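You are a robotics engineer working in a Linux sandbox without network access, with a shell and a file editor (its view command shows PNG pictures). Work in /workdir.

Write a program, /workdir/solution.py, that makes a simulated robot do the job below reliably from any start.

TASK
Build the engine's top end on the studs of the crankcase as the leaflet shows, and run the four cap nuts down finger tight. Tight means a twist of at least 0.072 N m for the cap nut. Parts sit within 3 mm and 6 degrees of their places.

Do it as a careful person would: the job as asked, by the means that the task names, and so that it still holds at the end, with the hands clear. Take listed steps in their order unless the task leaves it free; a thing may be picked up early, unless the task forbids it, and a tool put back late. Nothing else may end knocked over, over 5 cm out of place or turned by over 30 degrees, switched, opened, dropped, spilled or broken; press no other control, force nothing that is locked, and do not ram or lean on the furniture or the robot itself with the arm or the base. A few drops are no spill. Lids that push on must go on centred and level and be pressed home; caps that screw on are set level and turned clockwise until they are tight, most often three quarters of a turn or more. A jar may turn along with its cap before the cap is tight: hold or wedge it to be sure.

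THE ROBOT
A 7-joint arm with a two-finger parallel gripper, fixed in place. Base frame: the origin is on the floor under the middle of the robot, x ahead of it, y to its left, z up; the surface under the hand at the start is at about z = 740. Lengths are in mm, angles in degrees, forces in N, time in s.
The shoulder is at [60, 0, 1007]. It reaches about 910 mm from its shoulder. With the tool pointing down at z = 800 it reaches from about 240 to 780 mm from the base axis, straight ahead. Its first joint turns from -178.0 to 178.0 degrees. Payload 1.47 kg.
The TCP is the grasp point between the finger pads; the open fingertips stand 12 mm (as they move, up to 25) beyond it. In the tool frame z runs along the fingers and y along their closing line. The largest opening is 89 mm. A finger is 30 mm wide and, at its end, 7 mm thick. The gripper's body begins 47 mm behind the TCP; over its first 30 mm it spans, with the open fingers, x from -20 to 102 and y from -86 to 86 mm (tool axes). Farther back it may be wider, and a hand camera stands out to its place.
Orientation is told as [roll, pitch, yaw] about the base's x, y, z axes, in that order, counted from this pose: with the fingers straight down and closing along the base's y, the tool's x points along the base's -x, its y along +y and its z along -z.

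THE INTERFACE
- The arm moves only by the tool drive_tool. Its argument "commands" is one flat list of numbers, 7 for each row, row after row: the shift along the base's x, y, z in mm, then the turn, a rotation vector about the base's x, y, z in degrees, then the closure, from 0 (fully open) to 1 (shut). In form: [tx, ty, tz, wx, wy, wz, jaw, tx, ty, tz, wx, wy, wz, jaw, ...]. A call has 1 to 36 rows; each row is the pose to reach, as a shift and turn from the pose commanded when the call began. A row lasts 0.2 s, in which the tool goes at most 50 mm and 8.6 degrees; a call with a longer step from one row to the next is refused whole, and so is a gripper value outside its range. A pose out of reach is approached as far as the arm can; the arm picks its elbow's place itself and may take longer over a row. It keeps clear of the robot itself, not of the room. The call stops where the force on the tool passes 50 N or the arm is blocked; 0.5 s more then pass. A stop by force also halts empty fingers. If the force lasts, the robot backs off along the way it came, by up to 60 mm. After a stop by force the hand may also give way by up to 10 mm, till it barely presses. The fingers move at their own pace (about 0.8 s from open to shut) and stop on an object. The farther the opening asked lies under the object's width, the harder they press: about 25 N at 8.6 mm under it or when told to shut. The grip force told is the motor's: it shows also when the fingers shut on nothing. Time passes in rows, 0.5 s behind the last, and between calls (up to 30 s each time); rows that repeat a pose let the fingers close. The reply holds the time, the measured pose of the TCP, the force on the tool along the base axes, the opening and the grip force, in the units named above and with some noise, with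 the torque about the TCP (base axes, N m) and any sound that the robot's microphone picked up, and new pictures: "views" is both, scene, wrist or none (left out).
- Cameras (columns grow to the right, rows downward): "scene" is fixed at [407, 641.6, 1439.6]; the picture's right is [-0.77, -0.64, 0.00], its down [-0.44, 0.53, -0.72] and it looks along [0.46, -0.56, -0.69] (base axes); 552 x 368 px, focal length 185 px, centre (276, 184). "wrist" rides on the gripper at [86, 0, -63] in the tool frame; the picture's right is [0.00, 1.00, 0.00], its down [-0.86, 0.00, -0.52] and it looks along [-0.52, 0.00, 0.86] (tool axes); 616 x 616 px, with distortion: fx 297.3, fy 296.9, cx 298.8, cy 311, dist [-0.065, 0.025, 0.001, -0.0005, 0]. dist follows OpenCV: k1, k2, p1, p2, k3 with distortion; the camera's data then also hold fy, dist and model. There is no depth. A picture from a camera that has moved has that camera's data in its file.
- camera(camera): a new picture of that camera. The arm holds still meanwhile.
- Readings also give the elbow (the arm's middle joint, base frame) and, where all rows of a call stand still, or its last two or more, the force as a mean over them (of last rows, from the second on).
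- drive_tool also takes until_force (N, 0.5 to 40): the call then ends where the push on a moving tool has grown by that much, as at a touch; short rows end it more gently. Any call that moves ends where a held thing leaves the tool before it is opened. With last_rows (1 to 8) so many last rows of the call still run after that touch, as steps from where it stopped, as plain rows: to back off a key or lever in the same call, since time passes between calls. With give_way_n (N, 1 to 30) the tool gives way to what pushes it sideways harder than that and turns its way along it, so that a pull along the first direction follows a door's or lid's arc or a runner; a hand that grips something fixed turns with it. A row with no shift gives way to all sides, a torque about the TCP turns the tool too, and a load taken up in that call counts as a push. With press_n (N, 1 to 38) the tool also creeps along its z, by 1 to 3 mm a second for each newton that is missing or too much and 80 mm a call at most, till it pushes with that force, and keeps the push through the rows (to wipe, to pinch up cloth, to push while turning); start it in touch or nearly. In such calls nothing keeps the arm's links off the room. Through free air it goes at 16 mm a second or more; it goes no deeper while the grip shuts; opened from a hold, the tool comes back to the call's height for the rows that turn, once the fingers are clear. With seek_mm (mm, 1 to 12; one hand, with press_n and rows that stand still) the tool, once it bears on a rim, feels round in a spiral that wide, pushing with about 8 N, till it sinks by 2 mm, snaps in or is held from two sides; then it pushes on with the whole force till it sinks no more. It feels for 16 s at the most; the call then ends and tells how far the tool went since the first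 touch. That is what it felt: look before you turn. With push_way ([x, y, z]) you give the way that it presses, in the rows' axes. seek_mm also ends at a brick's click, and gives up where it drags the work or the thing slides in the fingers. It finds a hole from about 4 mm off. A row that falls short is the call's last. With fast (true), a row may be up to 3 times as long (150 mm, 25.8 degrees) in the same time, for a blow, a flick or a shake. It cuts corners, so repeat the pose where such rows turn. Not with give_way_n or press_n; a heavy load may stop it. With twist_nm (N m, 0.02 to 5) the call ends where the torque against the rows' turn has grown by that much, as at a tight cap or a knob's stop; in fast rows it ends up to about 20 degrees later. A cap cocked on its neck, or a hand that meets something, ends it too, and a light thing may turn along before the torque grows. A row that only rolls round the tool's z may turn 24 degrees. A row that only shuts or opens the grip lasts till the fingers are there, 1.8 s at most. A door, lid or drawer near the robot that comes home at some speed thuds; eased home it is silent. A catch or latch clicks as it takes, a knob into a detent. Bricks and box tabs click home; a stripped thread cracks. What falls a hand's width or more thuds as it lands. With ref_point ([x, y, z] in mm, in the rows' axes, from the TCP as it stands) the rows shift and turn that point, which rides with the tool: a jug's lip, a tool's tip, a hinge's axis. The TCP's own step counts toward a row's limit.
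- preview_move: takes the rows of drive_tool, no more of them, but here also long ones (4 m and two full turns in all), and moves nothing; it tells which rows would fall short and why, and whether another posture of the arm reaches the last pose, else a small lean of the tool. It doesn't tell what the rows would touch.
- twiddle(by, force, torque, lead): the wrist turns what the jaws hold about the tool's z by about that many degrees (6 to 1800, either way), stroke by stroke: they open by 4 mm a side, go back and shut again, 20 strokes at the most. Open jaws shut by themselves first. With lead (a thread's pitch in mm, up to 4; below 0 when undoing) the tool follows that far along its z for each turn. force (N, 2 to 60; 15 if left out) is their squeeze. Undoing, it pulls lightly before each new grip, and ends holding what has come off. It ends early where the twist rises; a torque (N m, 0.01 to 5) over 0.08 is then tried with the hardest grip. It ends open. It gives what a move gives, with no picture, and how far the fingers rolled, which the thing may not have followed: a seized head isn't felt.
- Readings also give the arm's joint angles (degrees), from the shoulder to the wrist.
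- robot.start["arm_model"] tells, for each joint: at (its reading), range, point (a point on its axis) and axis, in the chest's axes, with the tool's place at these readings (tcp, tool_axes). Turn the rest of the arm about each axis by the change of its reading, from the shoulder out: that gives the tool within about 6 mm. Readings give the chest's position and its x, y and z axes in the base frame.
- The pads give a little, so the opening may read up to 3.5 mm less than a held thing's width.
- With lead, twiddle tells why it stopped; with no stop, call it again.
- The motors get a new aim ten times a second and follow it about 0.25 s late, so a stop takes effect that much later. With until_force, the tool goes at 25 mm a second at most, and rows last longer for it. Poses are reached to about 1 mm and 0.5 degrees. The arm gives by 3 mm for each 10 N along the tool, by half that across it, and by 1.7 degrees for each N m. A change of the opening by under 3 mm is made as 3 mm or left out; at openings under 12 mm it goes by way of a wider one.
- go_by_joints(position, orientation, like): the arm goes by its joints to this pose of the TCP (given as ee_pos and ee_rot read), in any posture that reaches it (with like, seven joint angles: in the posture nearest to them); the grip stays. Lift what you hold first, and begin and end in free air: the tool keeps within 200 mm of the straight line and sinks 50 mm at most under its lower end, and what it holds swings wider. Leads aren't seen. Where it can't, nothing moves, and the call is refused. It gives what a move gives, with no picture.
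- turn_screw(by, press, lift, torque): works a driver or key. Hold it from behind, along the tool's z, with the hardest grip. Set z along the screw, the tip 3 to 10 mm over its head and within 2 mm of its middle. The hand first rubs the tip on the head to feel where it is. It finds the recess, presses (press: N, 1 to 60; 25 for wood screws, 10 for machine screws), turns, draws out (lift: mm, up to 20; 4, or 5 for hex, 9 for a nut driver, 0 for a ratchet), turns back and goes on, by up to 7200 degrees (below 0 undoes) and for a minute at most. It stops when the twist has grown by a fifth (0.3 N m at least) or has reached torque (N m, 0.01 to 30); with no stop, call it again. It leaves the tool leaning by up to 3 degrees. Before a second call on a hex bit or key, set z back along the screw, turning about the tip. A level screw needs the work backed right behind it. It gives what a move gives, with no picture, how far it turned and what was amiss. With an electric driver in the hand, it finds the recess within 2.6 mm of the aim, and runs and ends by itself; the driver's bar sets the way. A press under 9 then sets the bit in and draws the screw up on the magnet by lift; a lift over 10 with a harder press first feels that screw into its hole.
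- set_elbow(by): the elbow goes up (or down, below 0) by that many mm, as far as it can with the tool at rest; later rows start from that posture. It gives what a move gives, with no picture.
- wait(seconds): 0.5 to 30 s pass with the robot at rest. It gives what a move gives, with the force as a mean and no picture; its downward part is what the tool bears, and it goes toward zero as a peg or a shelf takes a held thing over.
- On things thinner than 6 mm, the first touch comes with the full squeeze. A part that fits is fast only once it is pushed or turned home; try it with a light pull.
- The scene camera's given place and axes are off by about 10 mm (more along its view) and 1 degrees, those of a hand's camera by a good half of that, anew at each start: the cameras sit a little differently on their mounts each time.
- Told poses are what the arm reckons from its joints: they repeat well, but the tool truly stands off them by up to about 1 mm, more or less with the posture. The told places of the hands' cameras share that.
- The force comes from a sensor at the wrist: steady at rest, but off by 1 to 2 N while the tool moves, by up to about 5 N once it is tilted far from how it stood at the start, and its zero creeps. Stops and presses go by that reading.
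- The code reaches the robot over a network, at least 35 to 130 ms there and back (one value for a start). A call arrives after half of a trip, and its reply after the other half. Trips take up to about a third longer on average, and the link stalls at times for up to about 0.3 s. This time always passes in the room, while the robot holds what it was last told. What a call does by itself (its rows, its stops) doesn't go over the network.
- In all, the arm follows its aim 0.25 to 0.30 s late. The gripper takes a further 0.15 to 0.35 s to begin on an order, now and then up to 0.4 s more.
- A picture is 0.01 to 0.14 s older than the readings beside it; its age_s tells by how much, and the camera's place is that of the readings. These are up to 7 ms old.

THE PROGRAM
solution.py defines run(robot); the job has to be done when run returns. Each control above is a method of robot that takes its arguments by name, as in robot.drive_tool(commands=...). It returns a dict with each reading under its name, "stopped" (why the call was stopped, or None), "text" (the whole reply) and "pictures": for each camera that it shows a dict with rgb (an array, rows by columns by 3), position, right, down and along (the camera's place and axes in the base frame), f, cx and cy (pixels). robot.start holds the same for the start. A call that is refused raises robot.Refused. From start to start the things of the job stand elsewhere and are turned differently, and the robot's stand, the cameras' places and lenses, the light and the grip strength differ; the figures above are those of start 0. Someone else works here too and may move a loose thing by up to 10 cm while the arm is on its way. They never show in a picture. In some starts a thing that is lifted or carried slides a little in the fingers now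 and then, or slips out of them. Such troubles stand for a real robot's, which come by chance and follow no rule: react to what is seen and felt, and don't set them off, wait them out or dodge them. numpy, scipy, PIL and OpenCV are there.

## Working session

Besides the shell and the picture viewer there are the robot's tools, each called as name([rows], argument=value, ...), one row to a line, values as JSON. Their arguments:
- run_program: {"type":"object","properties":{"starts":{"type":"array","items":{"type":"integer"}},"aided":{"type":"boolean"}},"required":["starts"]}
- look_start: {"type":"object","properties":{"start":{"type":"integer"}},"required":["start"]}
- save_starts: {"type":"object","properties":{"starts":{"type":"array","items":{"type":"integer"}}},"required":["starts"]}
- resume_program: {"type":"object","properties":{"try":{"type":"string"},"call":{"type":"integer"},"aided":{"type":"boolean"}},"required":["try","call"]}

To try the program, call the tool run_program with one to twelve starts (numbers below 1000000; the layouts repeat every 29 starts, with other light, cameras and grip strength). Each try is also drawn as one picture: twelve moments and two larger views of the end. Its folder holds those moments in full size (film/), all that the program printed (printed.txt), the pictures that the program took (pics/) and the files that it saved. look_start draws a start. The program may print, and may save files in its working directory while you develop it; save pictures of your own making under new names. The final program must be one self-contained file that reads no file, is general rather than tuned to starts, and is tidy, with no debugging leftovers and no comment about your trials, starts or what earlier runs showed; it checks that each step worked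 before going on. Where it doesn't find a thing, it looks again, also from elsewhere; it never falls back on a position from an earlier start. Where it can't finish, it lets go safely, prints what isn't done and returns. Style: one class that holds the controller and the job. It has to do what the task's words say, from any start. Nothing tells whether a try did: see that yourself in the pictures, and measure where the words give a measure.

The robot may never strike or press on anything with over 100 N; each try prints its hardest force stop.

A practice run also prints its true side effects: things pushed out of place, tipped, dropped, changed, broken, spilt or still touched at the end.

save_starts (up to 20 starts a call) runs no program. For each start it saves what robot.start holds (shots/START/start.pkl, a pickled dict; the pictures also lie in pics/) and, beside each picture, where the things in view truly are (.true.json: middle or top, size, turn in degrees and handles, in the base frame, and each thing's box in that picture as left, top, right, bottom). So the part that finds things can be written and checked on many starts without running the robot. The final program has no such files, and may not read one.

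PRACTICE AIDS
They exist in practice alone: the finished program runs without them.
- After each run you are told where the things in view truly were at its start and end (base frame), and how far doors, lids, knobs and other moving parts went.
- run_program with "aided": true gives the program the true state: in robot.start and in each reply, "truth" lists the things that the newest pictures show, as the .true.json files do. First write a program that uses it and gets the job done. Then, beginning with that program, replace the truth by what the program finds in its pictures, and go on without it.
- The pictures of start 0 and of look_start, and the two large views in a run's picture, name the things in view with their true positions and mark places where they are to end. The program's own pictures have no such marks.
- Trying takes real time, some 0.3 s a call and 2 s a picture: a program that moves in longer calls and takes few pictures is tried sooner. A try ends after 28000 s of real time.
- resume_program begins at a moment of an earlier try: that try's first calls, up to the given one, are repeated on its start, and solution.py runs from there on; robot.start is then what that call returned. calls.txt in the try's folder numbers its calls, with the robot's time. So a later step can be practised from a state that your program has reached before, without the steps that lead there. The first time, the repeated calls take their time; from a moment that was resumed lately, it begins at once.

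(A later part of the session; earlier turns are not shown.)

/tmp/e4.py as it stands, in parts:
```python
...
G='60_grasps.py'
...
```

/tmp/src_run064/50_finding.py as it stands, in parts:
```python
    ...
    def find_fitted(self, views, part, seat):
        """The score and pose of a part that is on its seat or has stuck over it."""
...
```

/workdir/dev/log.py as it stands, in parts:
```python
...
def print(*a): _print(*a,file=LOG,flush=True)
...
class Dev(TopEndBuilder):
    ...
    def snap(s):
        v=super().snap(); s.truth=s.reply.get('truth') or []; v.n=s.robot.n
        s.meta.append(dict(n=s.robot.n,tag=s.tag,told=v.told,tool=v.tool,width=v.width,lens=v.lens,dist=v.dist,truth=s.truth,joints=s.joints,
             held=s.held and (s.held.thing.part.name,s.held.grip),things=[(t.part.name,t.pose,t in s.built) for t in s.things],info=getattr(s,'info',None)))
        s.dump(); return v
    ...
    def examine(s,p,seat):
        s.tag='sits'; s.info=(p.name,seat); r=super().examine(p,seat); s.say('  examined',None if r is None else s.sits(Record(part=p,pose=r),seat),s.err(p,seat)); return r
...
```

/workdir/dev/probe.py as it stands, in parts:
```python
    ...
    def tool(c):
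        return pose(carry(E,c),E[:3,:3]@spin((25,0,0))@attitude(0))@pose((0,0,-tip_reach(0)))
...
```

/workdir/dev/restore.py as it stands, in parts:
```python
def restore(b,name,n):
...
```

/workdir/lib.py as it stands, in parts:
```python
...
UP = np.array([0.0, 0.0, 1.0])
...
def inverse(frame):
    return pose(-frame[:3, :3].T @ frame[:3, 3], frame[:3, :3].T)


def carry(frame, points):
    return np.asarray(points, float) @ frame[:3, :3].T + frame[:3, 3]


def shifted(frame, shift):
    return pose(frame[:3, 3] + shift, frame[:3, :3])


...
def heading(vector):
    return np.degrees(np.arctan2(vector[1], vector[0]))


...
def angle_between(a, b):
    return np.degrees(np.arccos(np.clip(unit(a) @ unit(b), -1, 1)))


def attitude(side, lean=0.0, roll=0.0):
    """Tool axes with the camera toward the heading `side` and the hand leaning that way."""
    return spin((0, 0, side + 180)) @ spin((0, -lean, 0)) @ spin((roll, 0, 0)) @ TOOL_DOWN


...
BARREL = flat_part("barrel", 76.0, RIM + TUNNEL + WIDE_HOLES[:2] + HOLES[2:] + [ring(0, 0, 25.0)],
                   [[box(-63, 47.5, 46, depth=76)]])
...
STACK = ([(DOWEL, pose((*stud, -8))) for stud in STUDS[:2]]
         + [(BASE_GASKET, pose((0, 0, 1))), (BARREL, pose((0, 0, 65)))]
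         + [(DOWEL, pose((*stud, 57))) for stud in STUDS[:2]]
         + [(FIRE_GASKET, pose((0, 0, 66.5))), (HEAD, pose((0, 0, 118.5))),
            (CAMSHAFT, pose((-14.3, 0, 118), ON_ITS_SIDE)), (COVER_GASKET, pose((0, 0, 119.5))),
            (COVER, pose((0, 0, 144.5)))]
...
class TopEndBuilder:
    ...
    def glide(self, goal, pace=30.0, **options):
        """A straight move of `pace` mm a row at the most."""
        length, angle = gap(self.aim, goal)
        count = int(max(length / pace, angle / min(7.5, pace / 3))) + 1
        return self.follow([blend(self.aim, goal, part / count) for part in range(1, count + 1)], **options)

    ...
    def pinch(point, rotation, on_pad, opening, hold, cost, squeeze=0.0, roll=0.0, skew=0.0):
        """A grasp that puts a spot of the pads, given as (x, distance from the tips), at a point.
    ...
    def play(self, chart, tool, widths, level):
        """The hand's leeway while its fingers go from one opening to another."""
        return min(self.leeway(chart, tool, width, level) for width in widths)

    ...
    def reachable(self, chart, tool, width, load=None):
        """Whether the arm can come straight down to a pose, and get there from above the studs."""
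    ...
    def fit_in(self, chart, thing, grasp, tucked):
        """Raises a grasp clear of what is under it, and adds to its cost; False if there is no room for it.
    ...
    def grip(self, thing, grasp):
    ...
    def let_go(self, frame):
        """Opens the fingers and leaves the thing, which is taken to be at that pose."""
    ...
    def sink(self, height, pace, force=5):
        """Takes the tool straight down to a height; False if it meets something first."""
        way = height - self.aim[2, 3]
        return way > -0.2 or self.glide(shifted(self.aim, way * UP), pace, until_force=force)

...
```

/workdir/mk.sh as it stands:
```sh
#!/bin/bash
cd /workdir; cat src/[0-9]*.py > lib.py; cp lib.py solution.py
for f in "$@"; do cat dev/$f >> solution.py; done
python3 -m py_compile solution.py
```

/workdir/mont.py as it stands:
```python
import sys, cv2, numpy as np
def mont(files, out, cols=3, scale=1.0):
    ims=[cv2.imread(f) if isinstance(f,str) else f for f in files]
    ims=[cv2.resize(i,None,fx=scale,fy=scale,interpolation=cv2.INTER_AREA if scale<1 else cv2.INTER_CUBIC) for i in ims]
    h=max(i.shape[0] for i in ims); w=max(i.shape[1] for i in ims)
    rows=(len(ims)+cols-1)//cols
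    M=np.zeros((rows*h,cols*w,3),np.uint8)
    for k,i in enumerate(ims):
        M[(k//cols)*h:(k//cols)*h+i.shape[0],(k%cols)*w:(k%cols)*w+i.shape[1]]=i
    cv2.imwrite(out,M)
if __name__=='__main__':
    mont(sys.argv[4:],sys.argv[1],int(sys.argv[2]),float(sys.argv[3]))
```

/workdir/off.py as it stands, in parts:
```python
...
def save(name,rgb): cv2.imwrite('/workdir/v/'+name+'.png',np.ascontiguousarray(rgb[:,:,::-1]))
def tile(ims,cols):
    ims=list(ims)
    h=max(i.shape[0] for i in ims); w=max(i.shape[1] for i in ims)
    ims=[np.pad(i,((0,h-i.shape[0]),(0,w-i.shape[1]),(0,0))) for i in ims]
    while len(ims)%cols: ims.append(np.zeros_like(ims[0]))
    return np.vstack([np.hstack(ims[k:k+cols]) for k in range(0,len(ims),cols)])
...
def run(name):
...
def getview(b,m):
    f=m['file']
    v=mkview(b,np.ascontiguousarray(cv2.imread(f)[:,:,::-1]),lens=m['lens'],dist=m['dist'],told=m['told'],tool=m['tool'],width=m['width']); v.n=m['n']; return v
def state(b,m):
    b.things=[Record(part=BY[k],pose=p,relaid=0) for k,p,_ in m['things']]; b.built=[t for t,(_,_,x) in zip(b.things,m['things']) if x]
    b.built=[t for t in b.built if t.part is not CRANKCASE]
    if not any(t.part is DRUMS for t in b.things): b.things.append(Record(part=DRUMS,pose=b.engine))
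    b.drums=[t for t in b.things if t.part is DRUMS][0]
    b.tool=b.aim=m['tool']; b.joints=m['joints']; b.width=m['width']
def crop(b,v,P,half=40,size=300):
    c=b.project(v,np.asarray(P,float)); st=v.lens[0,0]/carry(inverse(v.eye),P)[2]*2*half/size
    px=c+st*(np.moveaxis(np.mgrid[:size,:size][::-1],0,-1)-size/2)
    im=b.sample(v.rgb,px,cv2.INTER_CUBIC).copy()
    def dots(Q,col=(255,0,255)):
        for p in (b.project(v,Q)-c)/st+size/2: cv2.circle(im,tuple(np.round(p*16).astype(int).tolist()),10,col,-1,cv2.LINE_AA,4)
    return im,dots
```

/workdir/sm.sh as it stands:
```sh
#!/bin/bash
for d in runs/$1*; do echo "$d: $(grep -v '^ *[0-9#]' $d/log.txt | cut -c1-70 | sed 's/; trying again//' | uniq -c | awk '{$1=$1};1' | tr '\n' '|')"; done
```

```bash
cd /workdir; ./sm.sh 064 | cut -c1-600; sed -n '/== barrel/,$p' runs/064_start270/log.txt | cut -c1-200 | head -120
```

```text
runs/064_start270: 1 the dowel may have been moved|14 the barrel has stuck over its seat|1 Stopped: the part does not come to sit. Not fitted: barrel, dowel, dow|1 real 1930 cpu 129 MB 364|
runs/064_start273: 1 the head has stuck over its seat|1 the cover gasket has left the fingers|1 The top end is built and its four cap nuts are tight.|1 real 2977 cpu 179 MB 307|
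runs/064_start277: 1 the camshaft may have been moved|1 The top end is built and its four cap nuts are tight.|1 real 2722 cpu 144 MB 363|
runs/064_start278: 6 something is in the fingers' way to the dowel|1 The top end is built and its four cap nuts are tight.|1 real 3457 cpu 300 MB 331|
runs/064_start279: 1 The top end is built and its four cap nuts are tight.|1 real 2593 cpu 140 MB 311|
runs/064_start281: 1 no dowel is in sight|1 the camshaft may have been moved|1 The top end is built and its four cap nuts are tight.|1 real 2507 cpu 149 MB 336|
runs/064_start283: 1 the head has left the fingers|1 the head does not come free|1 the fingers did not get the head|1 the head does not come free|1 the fingers did not get the head|1 the head does not come free|1 the fingers did not get the head|1 the head has left the fingers|1 the head does not come free|1 the fingers did not get the head|2 the cap nut has left the fingers|1 The top end is built and its four cap nuts are tight.|1 real 3993 cpu 377 MB 383|
runs/064_start284: 1 the cap nut is not where it was seen|1 The top end is built and its four cap nuts are tight.|1 real 2905 cpu 186 MB 309|
runs/064_start285: 1 the camshaft may have been moved|1 the cap nut may have been moved|1 The top end is built and its four cap nuts are tight.|1 real 2745 cpu 164 MB 345|
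runs/064_start286: 1 the camshaft may have been moved|2 the cap nut has left the fingers|3 no cap nut is in sight|1 the cap nut is not where it was seen|6 no cap nut is in sight|1 Stopped: no cap nut is in sight. Not fitted: cap nut.|1 real 3057 cpu 280 MB 337|
runs/064_start287: 1 The top end is built and its four cap nuts are tight.|1 real 2861 cpu 150 MB 308|
runs/064_start289: 1 the dowel has left the fingers|1 The top end is built and its four cap nuts are tight.|1 real 2555 cpu 156 MB 358|
 518 == barrel #253 real 748
 527   locate barrel [301, -152, 76] r432 moved 0.5 
 527   take barrel lean 0 roll -0 open 37 cost 3.6 seat 
 539   confirm 1.00 [-0.1  0.5 -0.5] 
 549   held w25.6
 559   inspect [-0.2  0.4  0.8] [0.3 0.4 0.4] 
 575   lowered to -0.2 [-0.8 -1.5 -6.8]
 590   fitted 0.89 [-0.6 -1.   5. ] tilt 1.5
 590   examined False 
the barrel has stuck over its seat; trying again
 590   SHAKE
 590   pressing z 929.1 lean 55
      #306 drive z934.3 F[0.6, -0.1, 0.7] w65.2 stopped in row 7: the force on the tool changed by as much as was asked; the commanded pose now lies on the row's line, as far along as the tool got {"j
 618   rubbed [11.6 -0.  94.3] -> [ 9.   1.9 92.7] [-1.   1.6 12.6]
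      #308 drive z934.0 F[-1.4, -3.2, 2.4] w62.8 stopped in row 1: the held thing left the tool; the commanded pose is now the measured one {"joints allow a turn about the tool's z of": [120.0, -300.0
 627   rubbed [10.6  1.1 94. ] -> [ 9.   3.2 93.4] [-6.6  0.3 10.9]
      #310 drive z934.0 F[-2.6, -7.2, 2.9] w61.6 stopped in row 1: the force on the tool changed by as much as was asked; the commanded pose now lies on the row's line, as far along as the tool got {"
 636   rubbed [ 9.9  0.7 94. ] -> [10.7  2.4 93.4] [-2.7 -5.5 14.2]
 652   fitted 0.93 [-0.7 -1.2  4.8] tilt 1.3
 652   examined False 
the barrel has stuck over its seat; trying again
 652   SHAKE
 652   pressing z 929.1 lean 55
      #329 drive z934.5 F[0.6, -0.3, 0.9] w65.5 stopped in row 7: the force on the tool changed by as much as was asked; the commanded pose now lies on the row's line, as far along as the tool got {"j
 679   rubbed [-11.7  -0.4  94.5] -> [-11.5   1.2  92.9] [-0.6 -1.4 12.1]
      #331 drive z934.2 F[-0.2, -1.4, 2.6] w61.9 stopped in row 3: the force on the tool changed by as much as was asked; the commanded pose now lies on the row's line, as far along as the tool got {"
 688   rubbed [-12.5   0.   94.2] -> [-11.5   1.   92.9] [ 0.5 -0.8 12.8]
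      #333 drive z933.4 F[-0.3, -1.1, 2.4] w65.2 stopped in row 3: the force on the tool changed by as much as was asked; the commanded pose now lies on the row's line, as far along as the tool got {"
 697   rubbed [-12.2   0.7  93.4] -> [-12.2   0.2  93.2] [-0.6 -0.6 13.2]
 711   fitted 0.90 [-0.8 -0.9  5. ] tilt 1.4
 711   examined False 
the barrel has stuck over its seat; trying again
 711   SHAKE
 711   pressing z 929.6 lean 50
      #352 drive z935.3 F[0.8, -0.1, 0.7] w64.8 stopped in row 7: the force on the tool changed by as much as was asked; the commanded pose now lies on the row's line, as far along as the tool got {"j
 738   rubbed [17.4  0.3 95.3] -> [17.7  1.7 94.2] [-1.  -2.1 15.4]
      #354 drive z935.0 F[0.3, -0.2, 1.7] w62.4 stopped in row 4: the force on the tool changed by as much as was asked; the commanded pose now lies on the row's line, as far along as the tool got {"j
 746   rubbed [18.1  1.1 95. ] -> [16.2  1.4 93.8] [-1.5  0.8 14.3]
      #356 drive z935.3 F[-2.5, -4.4, 6.3] w60.4 stopped in row 3: the force on the tool changed by as much as was asked; the commanded pose now lies on the row's line, as far along as the tool got {"
 755   rubbed [17.5 -0.1 95.3] -> [16.8  1.4 94.1] [-2.  -2.2 15. ]
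 772   fitted 0.92 [-0.7 -1.2  4.9] tilt 1.5
 772   examined False 
the barrel has stuck over its seat; trying again
 772   SHAKE
 772   pressing z 929.6 lean 50
      #375 drive z934.7 F[0.6, -0.4, 1.0] w65.5 stopped in row 8: the force on the tool changed by as much as was asked; the commanded pose now lies on the row's line, as far along as the tool got {"j
 800   rubbed [-17.8   0.4  94.7] -> [-19.2   1.1  94.5] [-2.5 -2.6 13.6]
      #377 drive z934.9 F[-3.5, -2.8, 4.0] w59.5 stopped in row 3: the force on the tool changed by as much as was asked; the commanded pose now lies on the row's line, as far along as the tool got {"
      #378 drive z933.9 F[-0.2, -0.6, 1.6] w65.2 stopped in row 3: the held thing left the tool; the commanded pose is now the measured one {"joints allow a turn about the tool's z of": [230.0, -130.0
 802   rubbed [-19.9  -0.5  94.9] -> [-18.8  -0.2  93.9] [-0.2 -0.6  1.6]
      #379 drive z934.1 F[0.2, -0.6, 0.9] w65.2 stopped in row 3: the force on the tool changed by as much as was asked; the commanded pose now lies on the row's line, as far along as the tool got {"j
 810   rubbed [-18.9  -0.1  94.1] -> [-19.4   1.4  94.1] [ 0.2 -0.8 12.8]
 826   fitted 0.93 [-0.7 -1.   5.3] tilt 1.4
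 826   examined False 
the barrel has stuck over its seat; trying again
 826   SHAKE
 826   pressing z 929.1 lean -55
      #397 drive z934.1 F[0.5, -0.2, 0.8] w66.0 stopped in row 8: the force on the tool changed by as much as was asked; the commanded pose now lies on the row's line, as far along as the tool got {"j
 854   rubbed [-23.2  -0.   94.1] -> [-25.1   0.6  93.5] [-3.1 -2.9 15. ]
      #399 drive z934.3 F[-3.2, -2.6, 4.3] w60.0 stopped in row 2: the force on the tool changed by as much as was asked; the commanded pose now lies on the row's line, as far along as the tool got {"
 863   rubbed [-25.3  -0.4  94.3] -> [-24.8   1.5  93.1] [-0.7  0.6 13.5]
      #401 drive z934.0 F[-0.7, 0.6, 2.5] w63.6 stopped in row 3: the force on the tool changed by as much as was asked; the commanded pose now lies on the row's line, as far along as the tool got {"j
 872   rubbed [-24.6   0.9  94. ] -> [-24.3   0.9  93.7] [-1.5  0.  13.1]
 883   fitted 0.94 [-0.7 -1.1  4.9] tilt 1.6
 883   examined False 
the barrel has stuck over its seat; trying again
 883   SHAKE
 883   pressing z 929.1 lean 55
      #419 drive z934.7 F[0.7, 0.1, 0.7] w64.8 stopped in row 7: the force on the tool changed by as much as was asked; the commanded pose now lies on the row's line, as far along as the tool got {"jo
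 906   rubbed [23.8  0.7 94.7] -> [22.4  0.9 93.8] [-1.6 -0.6 12.5]
      #421 drive z933.9 F[0.6, 0.7, 0.6] w66.8 stopped in row 2: the force on the tool changed by as much as was asked; the commanded pose now lies on the row's line, as far along as the tool got {"jo
 916   rubbed [21.9  0.7 93.9] -> [20.   1.3 91.9] [-1.7  3.1 11.5]
      #423 drive z934.5 F[-2.5, -5.0, 4.4] w63.6 stopped in row 1: the force on the tool changed by as much as was asked; the commanded pose now lies on the row's line, as far along as the tool got {"
 924   rubbed [23.2  1.1 94.5] -> [21.   1.6 92.9] [-1.1  2.  12.7]
      #425 drive z941.0 F[1.3, 0.2, -0.4] w64.8 stopped in row 3: the held thing left the tool; the commanded pose is now the measured one {"joints allow a turn about the tool's z of": [120.0, -300.0]
 939   fitted 0.92 [-0.9 -0.9  4.6] tilt 1.4
 939   examined False 
the barrel has stuck over its seat; trying again
 939   SHAKE
 939   pressing z 929.1 lean 55
      #443 drive z934.5 F[1.1, 0.0, 0.4] w64.8 stopped in row 7: the force on the tool changed by as much as was asked; the commanded pose now lies on the row's line, as far along as the tool got {"jo
 963   rubbed [11.7 -0.3 94.5] -> [10.9  1.  93.4] [-0.3 -1.4 14.2]
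      #445 drive z934.1 F[1.5, 0.6, 2.0] w63.6 stopped in row 3: the force on the tool changed by as much as was asked; the commanded pose now lies on the row's line, as far along as the tool got {"jo
 972   rubbed [11.6  0.8 94.1] -> [ 8.6  0.5 93.3] [-2.6  0.  13.6]
      #447 drive z933.8 F[1.1, -0.9, 2.2] w63.1 stopped in row 3: the force on the tool changed by as much as was asked; the commanded pose now lies on the row's line, as far along as the tool got {"j
 981   rubbed [ 9.   0.3 93.8] -> [ 5.9  2.2 93.2] [-1.6  1.  13. ]
 992   fitted 0.90 [-0.6 -1.2  4.8] tilt 1.4
 992   examined False 
the barrel has stuck over its seat; trying again
 992   SHAKE
 992   pressing z 929.1 lean 55
      #467 drive z934.2 F[0.8, -0.1, 0.8] w64.8 stopped in row 7: the force on the tool changed by as much as was asked; the commanded pose now lies on the row's line, as far along as the tool got {"j
1021   rubbed [-10.8   0.7  94.2] -> [-11.    1.2  93. ] [ 0.3 -1.6 13.6]
      #469 drive z933.9 F[0.6, -1.3, 2.6] w64.8 stopped in row 3: the force on the tool changed by as much as was asked; the commanded pose now lies on the row's line, as far along as the tool got {"j
1030   rubbed [-11.1   1.   93.9] -> [-11.9   1.   92.9] [-0.2 -1.2 13.7]
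      #471 drive z933.7 F[-0.1, -0.9, 3.6] w64.8 stopped in row 3: the force on the tool changed by as much as was asked; the commanded pose now lies on the row's line, as far along as the tool got {"
1039   rubbed [-12.2   0.6  93.7] -> [-11.5   1.5  92.9] [ 0.6 -1.8 12.7]
1055   fitted 0.93 [-0.9 -0.8  4.5] tilt 1.2
1055   examined False 
the barrel has stuck over its seat; trying again
1055   SHAKE
1055   pressing z 929.6 lean 50
      #489 drive z935.3 F[1.1, 0.0, 0.5] w65.2 stopped in row 7: the force on the tool changed by as much as was asked; the commanded pose now lies on the row's line, as far along as the tool got {"jo
1081   rubbed [17.4  0.5 95.3] -> [15.5  1.  94.3] [-4.  -2.4 15.2]
      #491 drive z935.4 F[-0.8, -1.7, 2.7] w61.2 stopped in row 3: the force on the tool changed by as much as was asked; the commanded pose now lies on the row's line, as far along as the tool got {"
1090   rubbed [16.8  0.4 95.4] -> [14.6  2.2 93.8] [-1.7  1.8 14.3]
      #493 drive z934.2 F[0.6, -0.8, 2.5] w65.2 stopped in row 3: the force on the tool changed by as much as was asked; the commanded pose now lies on the row's line, as far along as the tool got {"j
1100   rubbed [14.9  2.  94.2] -> [13.4  0.1 94.8] [ -8.7 -11.4  20.2]
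      #495 drive z936.6 F[1.1, 0.0, 0.0] w64.8 stopped in row 3: the held thing left the tool; the commanded pose is now the measured one {"joints allow a turn about the tool's z of": [110.0, -300.0],
1111   fitted 0.91 [-0.6 -1.3  5. ] tilt 1.5
1111   examined False 
the barrel has stuck over its seat; trying again
1111   SHAKE
1111   pressing z 929.6 lean 50
      #510 drive z934.6 F[0.5, -0.4, 1.0] w64.8 stopped in row 7: the force on the tool changed by as much as was asked; the commanded pose now lies on the row's line, as far along as the tool got {"j
1138   rubbed [-17.8   0.1  94.6] -> [-18.8   1.7  93.7] [ 0.3  0.1 13.9]
      #512 drive z934.6 F[-0.3, 0.2, 2.3] w64.0 stopped in row 3: the force on the tool changed by as much as was asked; the commanded pose now lies on the row's line, as far along as the tool got {"j
1148   rubbed [-19.1   1.   94.6] -> [-17.6   1.4  93.4] [ 1.2 -0.7 13.9]
      #514 drive z934.2 F[-0.2, 0.0, 1.3] w65.5 stopped in row 1: the force on the tool changed by as much as was asked; the commanded pose now lies on the row's line, as far along as the tool got {"j
1156   rubbed [-18.2   1.2  94.2] -> [-18.    0.4  93.5] [ 0.4 -0.9 14.2]
```

```bash
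cd /workdir && sed -n '/== cap nut/,$p' runs/064_start286/log.txt | grep -v twidd | cut -c1-220 | head -70
```

```text
1020 == cap nut #582 real 1195
1038   locate cap nut [-144, -124, 0] r450 moved 0.4 
1038   take cap nut lean -0 roll 0 open 26 cost 0.0 seat 
1055   confirm 0.94 [-0.2  0.   0. ] 
1067   held w12.0
1072   inspect [0. 0. 0.] [0. 0. 0.] 
1255   tight at -0.8
1267   fitted 0.84 [-0.5  0.2  0. ] tilt 0.0
1267   examined True 
1267 == cap nut #639 real 1485
1290   locate cap nut [-340, -131, 0] r592 moved 0.2 
1290   take cap nut lean -0 roll 0 open 26 cost 1.3 seat 
1304   confirm 0.85 [0.5 0.  0. ] 
1314   held w12.0
1320   inspect [0. 0. 0.] [0. 0. 0.] 
1487   tight at -0.8
1499   fitted 0.86 [ 0.  -0.7  0. ] tilt 0.0
1499   examined True 
1499 == cap nut #684 real 1737
1513   locate cap nut [107, -16, 0] r454 moved 0.4 
1513   take cap nut lean -0 roll 0 open 26 cost 3.0 seat 
1530   confirm 0.95 [ 0.   0.5 -0.2] 
1542   held w14.1
1548   inspect [0. 0. 0.] [0. 0. 0.] 
      #716 drive z1019.6 F[0.1, -0.4, -0.1] w14.1 stopped in row 12: the force on the tool changed by as much as was asked; the commanded pose now lies on the row's line, as far along as the tool got {"joints allow a tur
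1728   tight at +0.3
1739   fitted 0.86 [ 0.  -0.5  0. ] tilt 0.0
1739   examined True 
1739 == cap nut #739 real 1994
1749   locate cap nut [-182, -160, 8] r451 moved 0.7 
1749   take cap nut lean -0 roll 0 open 27 cost 14.1 PARK 
1764   confirm 0.89 [-0.5  0.2  0. ] 
1774   held w15.5
1800   parked cap nut [206, -28, 4] r444
1810   locate cap nut [201, -37, 8] r434 moved 11.4 
1810   take cap nut lean -0 roll 0 open 27 cost 18.5 PARK 
1823   confirm 0.93 [0.2 0.2 0.2] 
1833   held w15.5
1850   parked cap nut [206, -28, 4] r444
1869   locate cap nut [160, -26, 8] r442 moved 46.7 
1869   take cap nut lean 15 roll 0 open 27 cost 24.6 PARK 
1881   confirm 0.95 [0.  0.5 0. ] 
      #825 drive z819.6 F[-0.1, -0.7, -0.4] w0.0 stopped in row 4: the held thing left the tool; the commanded pose is now the measured one {"joints allow a turn about the tool's z of": [110.0, -250.0], 'stopped in row 4
the cap nut has left the fingers; trying again
1961 stock bk0.98 rk0.69 ct0.91
1977   locate cap nut [185, 83, 8] r552 moved 0.6 
1977   take cap nut lean -0 roll 0 open 29 cost 12.0 PARK 
1992   confirm 0.92 [-0.5 -0.8  0.8] 
2004   held w17.2
      #886 drive z1063.9 F[0.0, -1.3, -0.4] w0.0 stopped in row 9: the held thing left the tool; the commanded pose is now the measured one {"joints allow a turn about the tool's z of": [110.0, -260.0], 'heard': 'thud, t
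the cap nut has left the fingers; trying again
2060 stock bk0.81 rk0.81
2082 stock bk0.91 rk0.79
2096   fitted 0.00 [0. 0. 0.] tilt 0.0
2100   fitted 0.00 [0. 0. 0.] tilt 0.0
2100   fitted 0.00 [0. 0. 0.] tilt 0.0
2105   fitted 0.00 [0. 0. 0.] tilt 0.0
2105   fitted 0.00 [0. 0. 0.] tilt 0.0
2107   fitted 0.00 [0. 0. 0.] tilt 0.0
2107   fitted 0.00 [0. 0. 0.] tilt 0.0
2107   examined None 
no cap nut is in sight; trying again
2171 stock bk0.98 rk0.71
2199 stock bk0.99 rk0.70
no cap nut is in sight; trying again
2260 stock bk0.96 rk0.80
2283 stock bk0.99 rk0.76
no cap nut is in sight; trying again
2349 stock bk0.92 rk0.70 ct0.65
the cap nut is not where it was seen; trying again
```

```bash
cd /workdir && sed -n '1,/== barrel/p' runs/064_start270/log.txt | cut -c1-200; grep -E "^(26[0-9]|27[0-9]|28[0-9]|29[0-2]) " runs/064_start270/moves.txt | cut -c1-200; cat > /tmp/v2.py <<'E'
import sys; sys.path.insert(0,'/workdir')
from off import *
b=run('064_start270')
L=[m for m in b.M if m['tag']=='sits']
print([(m['n'],m['info'][0]) for m in L])
ims=[]
for m in L[:12]:
    v=getview(b,m); im,dots=crop(b,v,carry(b.engine,(-8,0,20 if m['info'][0]=='barrel' else 0)),75,400); cv2.putText(im,str(m['n']),(5,20),0,.6,(255,255,0),2); ims.append(im)
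save('a',tile(ims[2:11],3))
E
python3 /tmp/v2.py
```

```text
  89 cal 2846
  89 stock bk0.99 rk0.78 bl0.98 hd0.99 cr0.89 bt0.91 ft0.90 ct0.94 ct0.66 ct0.88 ct0.88 ct0.84 ct0.78 dl0.79 dl0.74 dl0.67
  89 engine [339.6 481.2 840. ] -45.01
  89 == dowel #42 real 332
 128   locate dowel [-141, -40, 0] r558 moved 0.3 
 128   take dowel lean -0 roll 0 open 23 cost 6.3 seat 
 142   confirm 0.00 [ 0.6 -0.4  0.1] 
the dowel may have been moved; trying again
 192 stock bk0.99 rk0.75 bl0.85 hd0.97 cr0.96 bt0.92 ft0.90 ct0.97 ct0.66 ct0.90 ct0.86 ct0.75 ct0.69 dl0.79 dl0.75 dl0.73 dl0.68
 232   locate dowel [-126, 231, 0] r804 moved 0.7 
 232   take dowel lean -40 roll 0 open 23 cost 4.4 seat 
 248   confirm 0.87 [ 0.1  0.2 -0. ] 
 257   held w10.0
 269   inspect [0. 0. 0.] [0. 0. 0.] 
 285   lowered to -0.5 [0.6 0.1 0. ]
 304   fitted 1.03 [0. 0. 0.] tilt 0.0
 304   examined True 
 304 == dowel #125 real 555
 316   locate dowel [269, -18, 0] r545 moved 0.8 
 316   take dowel lean -0 roll 0 open 23 cost 5.9 seat 
 328   confirm 0.85 [-0.  -0.4 -0.2] 
 337   held w10.0
 344   inspect [0. 0. 0.] [0. 0. 0.] 
 354   lowered to -0.2 [ 0.4 -0.2 -0.1]
 369   fitted 1.10 [ 0.  0. -1.] tilt 0.0
 369   examined True 
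 369 == base gasket #163 real 611
 378   locate base gasket [-252, -135, 13] r541 moved 1.1 
 396   locate cap nut [-321, -174, 7] r563 moved 17.4 
 396   take cap nut lean -0 roll 0 open 27 cost 10.7 PARK 
 410   confirm 0.84 [ 0.5  0.8 -0.5] 
 423   held w15.1
 448   parked cap nut [-130, -146, 16] r459
 458   locate base gasket [-252, -135, 13] r541 moved 0.2 
 458   take base gasket lean 35 roll 0 open 84 cost 3.4 seat 
 470   confirm 0.85 [ 0.4 -0.4  0.3] 
 479   held w74.0
 485   inspect [0. 0. 0.] [0. 0. 0.] 
 500   lowered to +0.3 [ 0.2 -0.5  1.3]
 518   fitted 0.67 [-0.4  0.1  0.1] tilt 0.2
 518   examined True 
 518 == barrel #253 real 748
260 drive_tool 2 {} t 529.7 [478.4, 165.4, 925.7] [-0.2, 1.1, -165.2] F [0.45, -0.04, -0.07] w 37.2 0.0 q [16.4, -1.8, 5.1, 126.3, 0.2, 54.4, 6.6]
261 drive_tool 22 {} t 534.8 [485.6, 135.6, 949.0] [-0.3, -0.4, 46.5] F [0.7, 0.1, 0.0] w 37.2 0.1 q [10.9, -3.6, 6.7, 124.1, 0.4, 59.0, 150.9]
262 drive_tool 3 {} t 536.0 [485.7, 135.6, 873.7] [-0.2, -0.3, 46.6] F [0.5, -0.1, 0.3] w 37.2 0.1 q [10.9, 2.7, 6.9, 130.4, -0.5, 46.6, 151.5]
263 drive_tool 1 {'until_force': 7} t 537.6 [485.9, 135.9, 848.8] [-0.3, -0.3, 46.6] F [0.5, 0.0, 0.1] w 37.2 0.0 q [10.9, 5.4, 6.8, 131.8, -1.1, 42.4, 151.9]
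264 drive_tool 1 {} t 538.4 [485.9, 135.9, 849.0] [-0.3, -0.3, 46.6] F [0.52, 0.03, 0.16] w 37.2 0.0 q [10.9, 5.4, 6.8, 131.8, -1.1, 42.4, 151.9]
265 drive_tool 1 {'views': 'wrist'} t 539.2 [486.0, 135.9, 849.1] [-0.3, -0.3, 46.6] F [0.52, 0.01, 0.18] w 37.2 0.1 q [10.9, 5.4, 6.8, 131.8, -1.1, 42.4, 151.9]
266 drive_tool 6 {'until_force': 6} t 541.0 [486.2, 135.8, 823.6] [-0.3, -0.3, 46.6] F [0.7, 0.0, 0.1] w 37.2 0.0 q [11.1, 8.6, 6.6, 132.8, -1.7, 38.2, 152.4]
267 drive_tool 1 {} t 541.8 [486.3, 135.9, 823.9] [-0.3, -0.3, 46.6] F [0.55, 0.02, 0.18] w 37.2 0.1 q [11.1, 8.5, 6.6, 132.9, -1.7, 38.2, 152.4]
268 drive_tool 1 {} t 543.0 [486.0, 135.8, 824.1] [-0.3, -0.3, 46.1] F [0.24, -0.15, 0.38] w 25.6 28.1 q [11.1, 8.5, 6.6, 132.9, -1.7, 38.2, 152.8]
269 drive_tool 2 {} t 544.0 [486.1, 135.9, 824.1] [-0.3, -0.4, 46.1] F [0.69, -0.32, 0.28] w 25.6 28.0 q [11.1, 8.5, 6.6, 132.9, -1.6, 38.2, 152.8]
270 drive_tool 6 {'until_force': 20} t 545.8 [486.1, 136.2, 849.0] [0.0, -0.1, 46.2] F [0.5, 0.0, -7.5] w 25.6 28.6 q [11.1, 5.6, 6.7, 131.5, -0.9, 42.8, 152.2]
271 drive_tool 4 {} t 547.3 [486.3, 136.2, 874.0] [0.0, -0.1, 46.2] F [0.6, 0.0, -7.5] w 25.6 28.0 q [11.0, 2.9, 6.7, 130.0, -0.4, 47.0, 151.8]
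272 drive_tool 3 {} t 548.6 [485.7, 135.3, 948.9] [0.0, -0.1, 46.2] F [0.4, 0.0, -7.0] w 25.6 27.9 q [10.8, -3.3, 6.7, 123.7, 0.5, 59.4, 151.1]
273 drive_tool 1 {} t 549.7 [485.5, 135.4, 973.9] [0.0, -0.1, 46.2] F [0.6, -0.1, -7.2] w 25.6 27.1 q [10.7, -4.7, 6.7, 121.0, 0.7, 63.5, 151.0]
274 drive_tool 4 {} t 551.1 [548.3, 204.1, 959.4] [0.1, -0.4, 46.2] F [0.5, -0.2, -7.1] w 25.6 27.5 q [14.1, 11.5, 9.2, 104.2, -1.7, 64.1, 157.6]
275 drive_tool 6 {} t 553.1 [547.3, 203.5, 1108.6] [0.2, -0.3, 46.2] F [0.6, 0.0, -7.2] w 25.6 28.3 q [14.8, 11.0, 9.0, 80.4, -1.4, 88.6, 157.5]
276 drive_tool 13 {} t 557.2 [363.1, 504.0, 1100.9] [0.0, -0.2, 134.7] F [0.6, 0.0, -7.0] w 25.6 28.0 q [41.2, 28.0, 28.4, 60.1, -12.7, 94.7, 110.9]
277 go_by_joints 0 {'position': [362.9738718020279, 504.54428974065985, 1099.3322717975877], 'orientation': [0.0, 0.0, 134.98769092751144], 'like': [59.01239200167746, 25.951940611520868, 3.3298753897
278 drive_tool 1 {'views': 'wrist'} t 559.4 [363.3, 503.8, 1100.0] [0.0, 0.0, 134.8] F [0.67, -0.14, -7.28] w 25.6 27.9 q [58.4, 25.8, 0.9, 60.6, -0.4, 93.5, 104.3]
279 drive_tool 1 {} t 560.4 [363.8, 504.4, 1100.6] [0.2, -0.3, 135.3] F [0.7, -0.1, -7.4] w 25.6 27.7 q [58.2, 26.4, 1.0, 59.6, -0.1, 94.2, 103.7]
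280 drive_tool 2 {} t 561.4 [363.6, 504.0, 1086.5] [0.2, -0.3, 135.3] F [0.6, -0.2, -7.1] w 25.6 27.6 q [58.1, 25.1, 1.0, 64.0, -0.1, 91.1, 103.7]
281 drive_tool 1 {} t 562.2 [363.2, 505.1, 1085.4] [0.2, -0.3, 135.3] F [0.6, -0.2, -7.2] w 25.6 27.9 q [58.2, 25.2, 1.1, 63.9, -0.1, 91.0, 103.8]
282 drive_tool 1 {} t 563.0 [363.8, 504.3, 1086.6] [0.4, -0.6, 135.3] F [0.7, -0.2, -7.4] w 25.6 28.1 q [57.9, 25.4, 1.1, 63.5, 0.2, 91.4, 103.6]
283 drive_tool 1 {} t 563.8 [363.8, 504.2, 1086.4] [0.5, -0.6, 135.3] F [0.7, -0.1, -7.6] w 25.6 28.3 q [57.9, 25.4, 1.1, 63.5, 0.2, 91.4, 103.6]
284 drive_tool 15 {'until_force': 5} t 567.4 [363.5, 504.5, 1057.6] [0.4, -0.6, 135.3] F [0.5, -0.3, -7.3] w 25.6 27.8 q [57.9, 23.8, 1.2, 70.6, 0.2, 85.9, 103.6]
285 drive_tool 20 {'until_force': 5} t 572.8 [362.7, 504.9, 958.7] [0.4, -0.6, 135.3] F [0.6, 0.1, -7.2] w 25.6 27.6 q [57.7, 23.7, 1.4, 86.9, 0.1, 69.7, 103.6]
286 drive_tool 7 {'until_force': 5} t 574.8 [362.9, 505.5, 949.0] [0.4, -0.5, 135.4] F [-0.8, -1.5, -6.8] w 25.6 27.5 q [57.7, 24.2, 1.4, 87.8, 0.0, 68.3, 103.6]
287 drive_tool 1 {} t 576.1 [363.2, 505.5, 949.6] [0.3, -0.5, 135.4] F [0.3, -0.43, -2.26] w 35.2 0.0 q [57.7, 24.1, 1.4, 88.0, -0.1, 68.1, 103.7]
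288 drive_tool 2 {} t 577.1 [363.1, 505.3, 949.1] [0.3, -0.5, 135.4] F [0.59, -0.05, 0.06] w 35.2 0.1 q [57.7, 24.1, 1.4, 88.0, -0.1, 68.1, 103.7]
289 drive_tool 4 {} t 578.6 [362.6, 505.1, 974.1] [0.3, -0.5, 135.4] F [0.8, -0.2, -0.3] w 35.2 0.0 q [57.7, 23.3, 1.5, 85.1, -0.1, 71.8, 103.7]
290 drive_tool 1 {} t 579.5 [363.2, 505.4, 999.1] [0.3, -0.5, 135.4] F [0.6, -0.3, 0.0] w 35.2 0.1 q [57.6, 23.0, 1.6, 81.4, -0.1, 75.7, 103.7]
291 drive_tool 3 {} t 581.7 [363.5, 505.9, 1073.1] [0.4, -0.5, 135.4] F [0.7, -0.2, 0.1] w 35.2 0.1 q [57.6, 24.8, 1.8, 66.6, -0.2, 88.9, 103.8]
292 drive_tool 2 {} t 582.9 [369.7, 456.2, 1052.4] [-0.1, 1.2, 135.3] F [0.6, 0.1, 0.1] w 35.2 0.0 q [55.6, 14.7, 0.9, 84.4, -1.4, 81.1, 101.3]
[(122, 'dowel'), (125, 'dowel'), (159, 'dowel'), (163, 'dowel'), (249, 'base gasket'), (253, 'base gasket'), (293, 'barrel'), (296, 'barrel'), (316, 'barrel'), (319, 'barrel'), (339, 'barrel'), (343, 'barrel'), (362, 'barrel'), (365, 'barrel'), (385, 'barrel'), (388, 'barrel'), (407, 'barrel'), (410, 'barrel'), (429, 'barrel'), (432, 'barrel'), (452, 'barrel'), (455, 'barrel'), (477, 'barrel'), (480, 'barrel'), (498, 'barrel'), (501, 'barrel'), (521, 'barrel'), (524, 'barrel'), (543, 'barrel'), (546, 'barrel'), (564, 'barrel'), (567, 'barrel'), (587, 'barrel'), (590, 'barrel')]
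```

View /workdir/v/a.png

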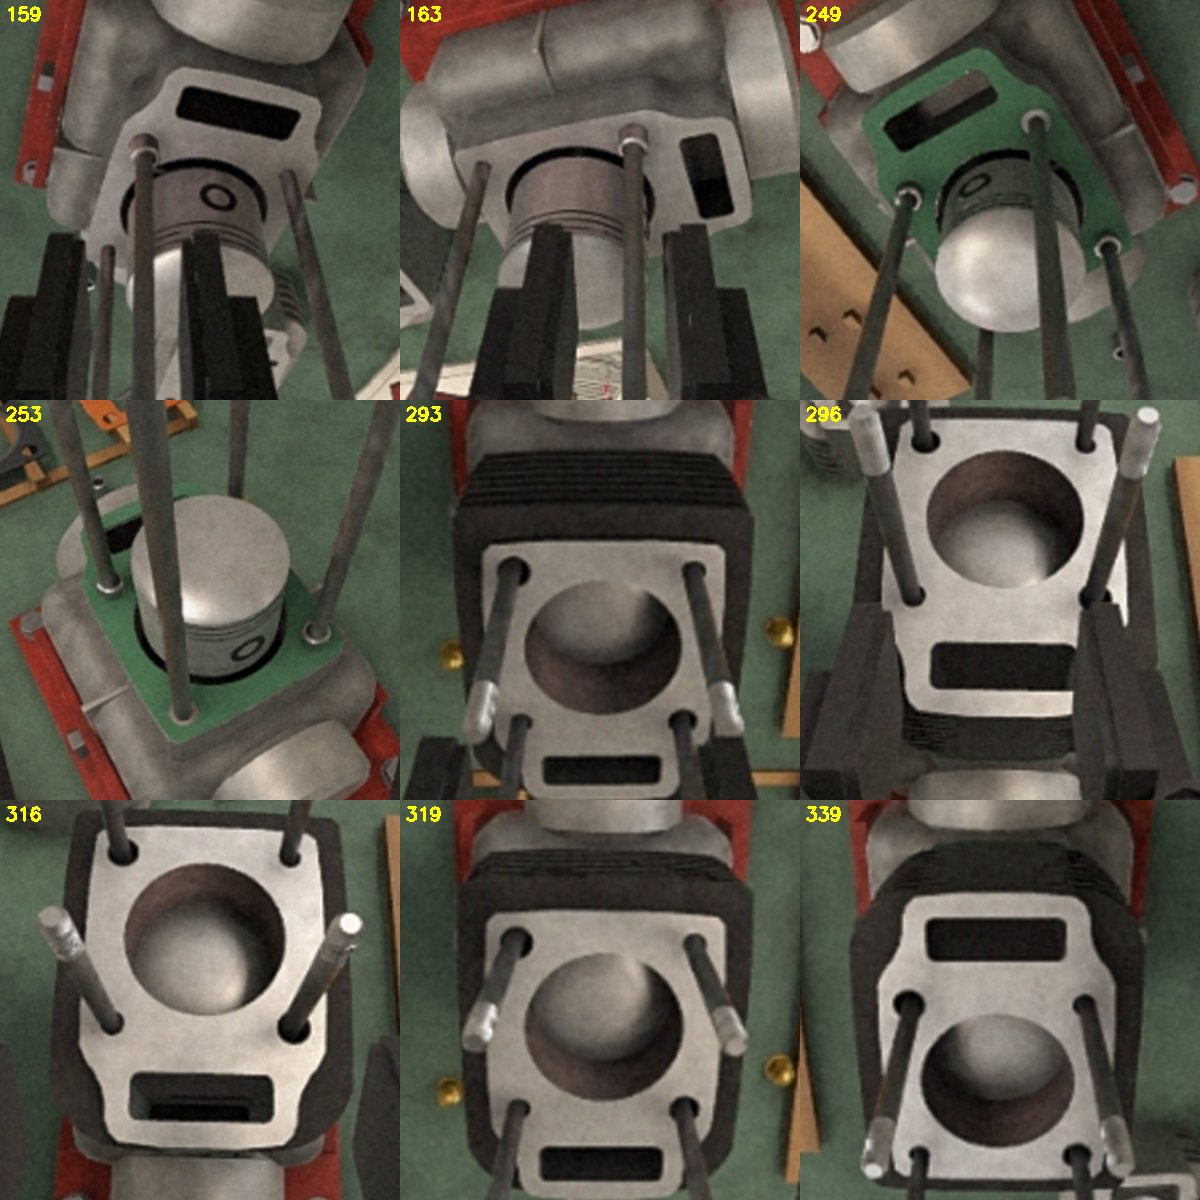

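```bash
cd /workdir && cat > /tmp/n5.py <<'E'
import sys; sys.path.insert(0,'/workdir')
from off import *
b=run('064_start270')
L=[m for m in b.M if m['tag']=='sits' and m['info'][0]=='barrel']
seat=b.engine@STACK[3][1]
for k in (0,2,6,20):
    state(b,L[k]); V=[getview(b,m) for m in L[k:k+2]]
    sc,F=b.find_fitted(V,BARREL,seat); G=inverse(seat)@F
    print(sc,G[:3,3],'axis',G[:3,2]*57.3,'yaw %.2f'%heading(G[:3,0]),'at dowels',carry(G,[(28,27,-64),(-28,-27,-64)])-[(28,27,-64),(-28,-27,-64)])
t=[t for t in b.things if t.part is BARREL][0]; t.pose=F
chart=b.chart([t])
for side,lean,x in itertools.product((0,180),(-55,-50,-45,40,45,50,55),(-16,-8,0,8,16)):
    g=b.pinch(carry(F,(x,0,-3)),F[:3,:3]@attitude(side,lean),(15*np.sign(lean),0),84,74,0)
    p=b.play(chart,g.tool,(84,74),0)
    if p>-1: print(side,lean,x,'%.1f'%p,b.reachable(chart,g.tool,84))
E
python3 /tmp/n5.py; grep -n "def find_fitted" -A32 src/50_finding.py
```

```text
0.8882936484306947 [-0.61 -0.99  4.96] axis [-1.18 -0.98 57.28] yaw 0.18 at dowels [[0.61 0.2  6.02]
 [0.81 0.03 3.94]]
0.9315496237881212 [-0.7  -1.18  4.81] axis [-0.78 -1.01 57.29] yaw 0.12 at dowels [[ 0.11 -0.    5.69]
 [ 0.24 -0.11  3.97]]
0.9246438267719315 [-0.72 -1.24  4.93] axis [-1.   -1.1  57.28] yaw 0.22 at dowels [[ 0.29  0.1   5.96]
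 [ 0.52 -0.11  3.94]]
0.9305126695747835 [-0.74 -0.97  4.98] axis [-1.16 -0.83 57.28] yaw 0.18 at dowels [[ 0.45  0.05  5.96]
 [ 0.65 -0.12  4.05]]
0 -55 -16 29.1 True
0 -55 -8 30.8 True
0 -50 -16 33.6 True
0 50 16 64.9 True
0 55 8 64.8 True
0 55 16 65.0 True
180 -55 16 31.8 True
180 45 -16 64.3 True
180 50 -16 64.3 True
180 50 -8 64.5 True
180 55 -16 64.3 True
180 55 -8 64.5 True
245:    def find_fitted(self, views, part, seat):
246-        """The score and pose of a part that is on its seat or has stuck over it."""
247-        entry = self.entry_height(part, seat)
248-        if part is NUT:
249-            nut = self.weigh_patch(views, part, seat, np.full_like(self.ground, seat[2, 3]))
250-            return nut.score, nut.pose
251-        if part is DOWEL:
252-            frames = [shifted(seat, lift * UP) for lift in range(-2, 12)]
253-            return max(((self.rim_glint(views, frame), frame) for frame in frames), key=first)
254-        slack = (2, 2, 4, 5, 5, 3)
255-        if part is CAMSHAFT:
256-            fits = [self.fit_camshaft(views, shifted(seat, lift * UP), slack) for lift in (0, 6, 12)]
257-        else:
258-            fits = [self.fit_part(views, part, shifted(seat, lift * UP), slack) for lift in np.arange(0, entry, 7)]
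259-        return max(((share * (not part.tint or self.lined(views, part, frame)), frame) for frame, share in fits), key=first)
260-
261-    def rim_glint(self, views, frame):
262-        """How clearly the bright rim of a dowel shows round a stud."""
263-        results = []
264-        for view in views:
265-            side = heading(carry(inverse(frame), view.eye[:3, 3]))
266-            arc = np.array([bearing(side + turn) for turn in range(-100, 101, 20)])
267-            rim, wall, stud = (self.light(view, carry(frame, radius * arc + (DOWEL.height + z) * UP))
268-                               for radius, z in ((4.3, -1), (5, -4.5), (3, 2.5)))
269-            results.append(5 * np.clip(rim - np.maximum(wall, stud), -0.1, 0.3).mean())
270-        return np.mean(results)
271-
272-    def detect(self, views, part, zone, count=1, anew=None):
273-        """Up to `count` things of a kind in a zone, besides the known ones; one of those may be sought anew."""
274-        relief, found = self.relief([anew]), []
275-        spotters = {NUT: [self.spot_patches], DOWEL: [self.spot_bores, self.spot_patches], CAMSHAFT: [self.spot_bands]}
276-        guesses = [sorted(spot(views, zone, relief, part), key=first, reverse=True)[:14]
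277-                   for spot in spotters.get(part, [self.spot_flat])]
```

```bash
cd /workdir && cat > dev/x2.py <<'E'
def run(robot):
    cv2.setNumThreads(1)
    b=Dev(robot); restore(b,'064_start270',296)
    seat=b.engine@STACK[3][1]
    t=next(t for t in b.things if t.part is BARREL)
    F=t.pose=b.examine(BARREL,seat)
    try:
        chart=b.chart([t])
        G=[b.pinch(carry(F,(x,0,-3)),seat[:3,:3]@attitude(side,lean),(15*np.sign(lean),0),84,74,abs(x)/8+abs(lean)/15) for side,lean,x in itertools.product((0,180),range(-55,56,5),range(-16,17,4))]
        G=[g for g in G if b.fit_in(chart,t,g,False) and b.reachable(chart,shifted(g.tool,-6*UP),84)]
        g=min(G,key=lambda g:g.cost); print('grasp',g.cost,carry(inverse(seat),g.tool[:3,3]),angle_between(g.tool[:3,2],-UP))
        b.grip(t,g); print('w',b.width,b.force)
        z=b.aim[2,3]
        for k in range(4):
            b.glide(shifted(b.aim,2*UP),1); print('up',b.tool[2,3]-z,b.force,b.width)
        b.snap()
        r=b.sink(z-5.5,1,8); print('down',r,b.tool[2,3]-z,b.force,b.width)
        b.let_go(seat)
        b.examine(BARREL,seat)
    except Exception: print(traceback.format_exc())
E
./mk.sh log.py restore.py x2.py
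```

```text
(no output)
```

resume_program(try="064_start270", call=296)

```text
start 270: the program ran to its end; ended at 630 s after 23 calls; force stops 0; side effects: none; picture: runs/065_start270/film.png
truly, at the start (base frame, mm): new cylinder barrel middle [467.0, 164.0, 778.0], turned -134.0 degrees; new cylinder head middle [525.0, 410.0, 766.0], turned -41.0 degrees; finned cam cover middle [628.0, 323.0, 752.0], turned 24.0 degrees; base gasket middle [53.0, 549.0, 753.0], turned -45.0 degrees; fire ring gasket middle [132.0, 629.0, 753.0], turned -45.0 degrees; cover gasket middle [211.0, 709.0, 753.0], turned -45.0 degrees; hollow dowel middle [440.0, 359.0, 748.0], turned 71.0 degrees; hollow dowel middle [208.0, 538.0, 748.0], turned 47.0 degrees; hollow dowel middle [528.0, 279.0, 748.0], turned -167.0 degrees; new camshaft middle [339.0, 224.0, 755.0], turned -164.0 degrees; cap nut middle [208.0, 471.0, 748.0], turned -13.0 degrees
truly, at the end (base frame, mm): new cylinder barrel middle [334.0, 486.0, 872.0], turned -45.0 degrees; new cylinder head middle [525.0, 410.0, 766.0], turned -41.0 degrees; finned cam cover middle [628.0, 323.0, 752.0], turned 24.0 degrees; base gasket middle [331.0, 490.0, 841.0], turned -45.0 degrees; fire ring gasket middle [132.0, 629.0, 753.0], turned -45.0 degrees; cover gasket middle [211.0, 709.0, 753.0], turned -45.0 degrees; hollow dowel middle [378.0, 480.0, 840.0], turned -98.0 degrees; new camshaft middle [339.0, 224.0, 755.0], turned -164.0 degrees; cap nut middle [143.0, 451.0, 760.0], turned 121.0 degrees; cap nut middle [208.0, 471.0, 748.0], turned -13.0 degrees; cap nut middle [90.0, 473.0, 748.0], turned 165.0 degrees; dowel block middle [228.0, 380.0, 749.0], turned -45.0 degrees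; gasket rest middle [132.0, 629.0, 746.0], turned -45.0 degrees; top end leaflet middle [743.0, 539.0, 873.0], turned -45.0 degrees; piston ring box middle [640.0, 180.0, 748.0], turned -41.0 degrees
truly, parts that move: brown mailer left inner wall turns from 90 (shut) to 0 (open) degrees: 0 at the start, 0 to 0 on the way, 0 at the end; brown mailer left wall top turns from 90 (shut) to 0 (open) degrees: 0 at the start, 0 to 0 on the way, 0 at the end
```

```bash
cd /workdir && cut -c1-200 runs/065*/log.txt
```

```text
 602   fitted 0.90 [-0.9 -1.1  4.7] tilt 1.5
 602   examined False 
grasp 5.866666666666666 [12.7 -1.  24. ] 54.99999999999999
Traceback (most recent call last):
  File "solution.py", line 2503, in run
    b.grip(t,g); print('w',b.width,b.force)
    ~~~~~~^^^^^
  File "solution.py", line 2034, in grip
    raise Mishap(f"the fingers did not get the {name}")
<run_path>.Mishap: the fingers did not get the barrel
```

```bash
cd /workdir && cut -c1-200 runs/065*/moves.txt | tail -9; ls runs/065*/pics runs/065*/film | head -30
```

```text
15 drive_tool 6 {'until_force': 6} t 619.4 [347.9, 471.9, 931.2] [-0.2, -55.0, 135.4] F [0.5, -0.3, 3.4] w 84.0 0.5 q [39.6, 22.4, -0.3, 105.6, 58.4, 73.4, 54.8]
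16 drive_tool 1 {} t 620.2 [347.9, 471.9, 931.2] [-0.3, -55.0, 135.5] F [0.57, -0.17, 3.22] w 84.0 0.2 q [39.6, 22.4, -0.3, 105.6, 58.4, 73.4, 54.7]
17 drive_tool 1 {} t 621.0 [347.5, 472.2, 930.8] [-0.6, -55.0, 135.3] F [0.3, 0.4, 5.6] w 84.0 1.6 q [39.7, 22.1, -0.3, 106.1, 58.8, 72.9, 54.6]
18 drive_tool 1 {} t 621.8 [348.0, 472.4, 930.5] [-0.5, -55.0, 135.4] F [0.0, 0.8, 7.2] w 84.0 1.3 q [39.7, 22.3, -0.3, 105.8, 58.6, 73.0, 54.6]
19 drive_tool 1 {} t 622.5 [348.5, 472.5, 930.4] [-0.2, -55.4, 135.5] F [-0.8, 1.8, 10.3] w 84.5 1.7 q [39.4, 22.8, -0.2, 105.2, 58.6, 73.7, 54.5]
20 drive_tool 1 {} t 625.5 [351.3, 469.1, 934.5] [-1.2, -55.3, 135.7] F [0.97, -1.93, 14.53] w 59.2 27.7 q [39.1, 21.9, -0.3, 105.9, 58.8, 73.3, 54.3]
21 drive_tool 2 {} t 626.5 [351.3, 469.1, 934.4] [-1.2, -55.3, 135.7] F [-0.27, -5.43, 16.57] w 59.2 28.1 q [39.1, 21.9, -0.3, 105.9, 58.8, 73.4, 54.3]
22 drive_tool 1 {} t 628.7 [351.2, 469.1, 934.4] [-1.2, -55.4, 135.8] F [0.91, 0.17, -0.08] w 84.0 0.0 q [39.0, 21.9, -0.3, 106.0, 58.8, 73.5, 54.2]
23 drive_tool 2 {} t 629.7 [351.3, 469.1, 934.5] [-1.2, -55.4, 135.8] F [0.97, 0.18, -0.32] w 84.0 0.0 q [39.0, 21.9, -0.3, 106.0, 58.8, 73.5, 54.2]
runs/065_start270/film:
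00_0s.png
01_32s.png
02_53s.png
03_78s.png
04_136s.png
05_163s.png
06_236s.png
07_283s.png
08_354s.png
09_439s.png
10_515s.png
11_630s.png

runs/065_start270/pics:
335_wrist.json
335_wrist.png
336_wrist.json
336_wrist.png
339_wrist.json
339_wrist.png
342_wrist.json
342_wrist.png
```

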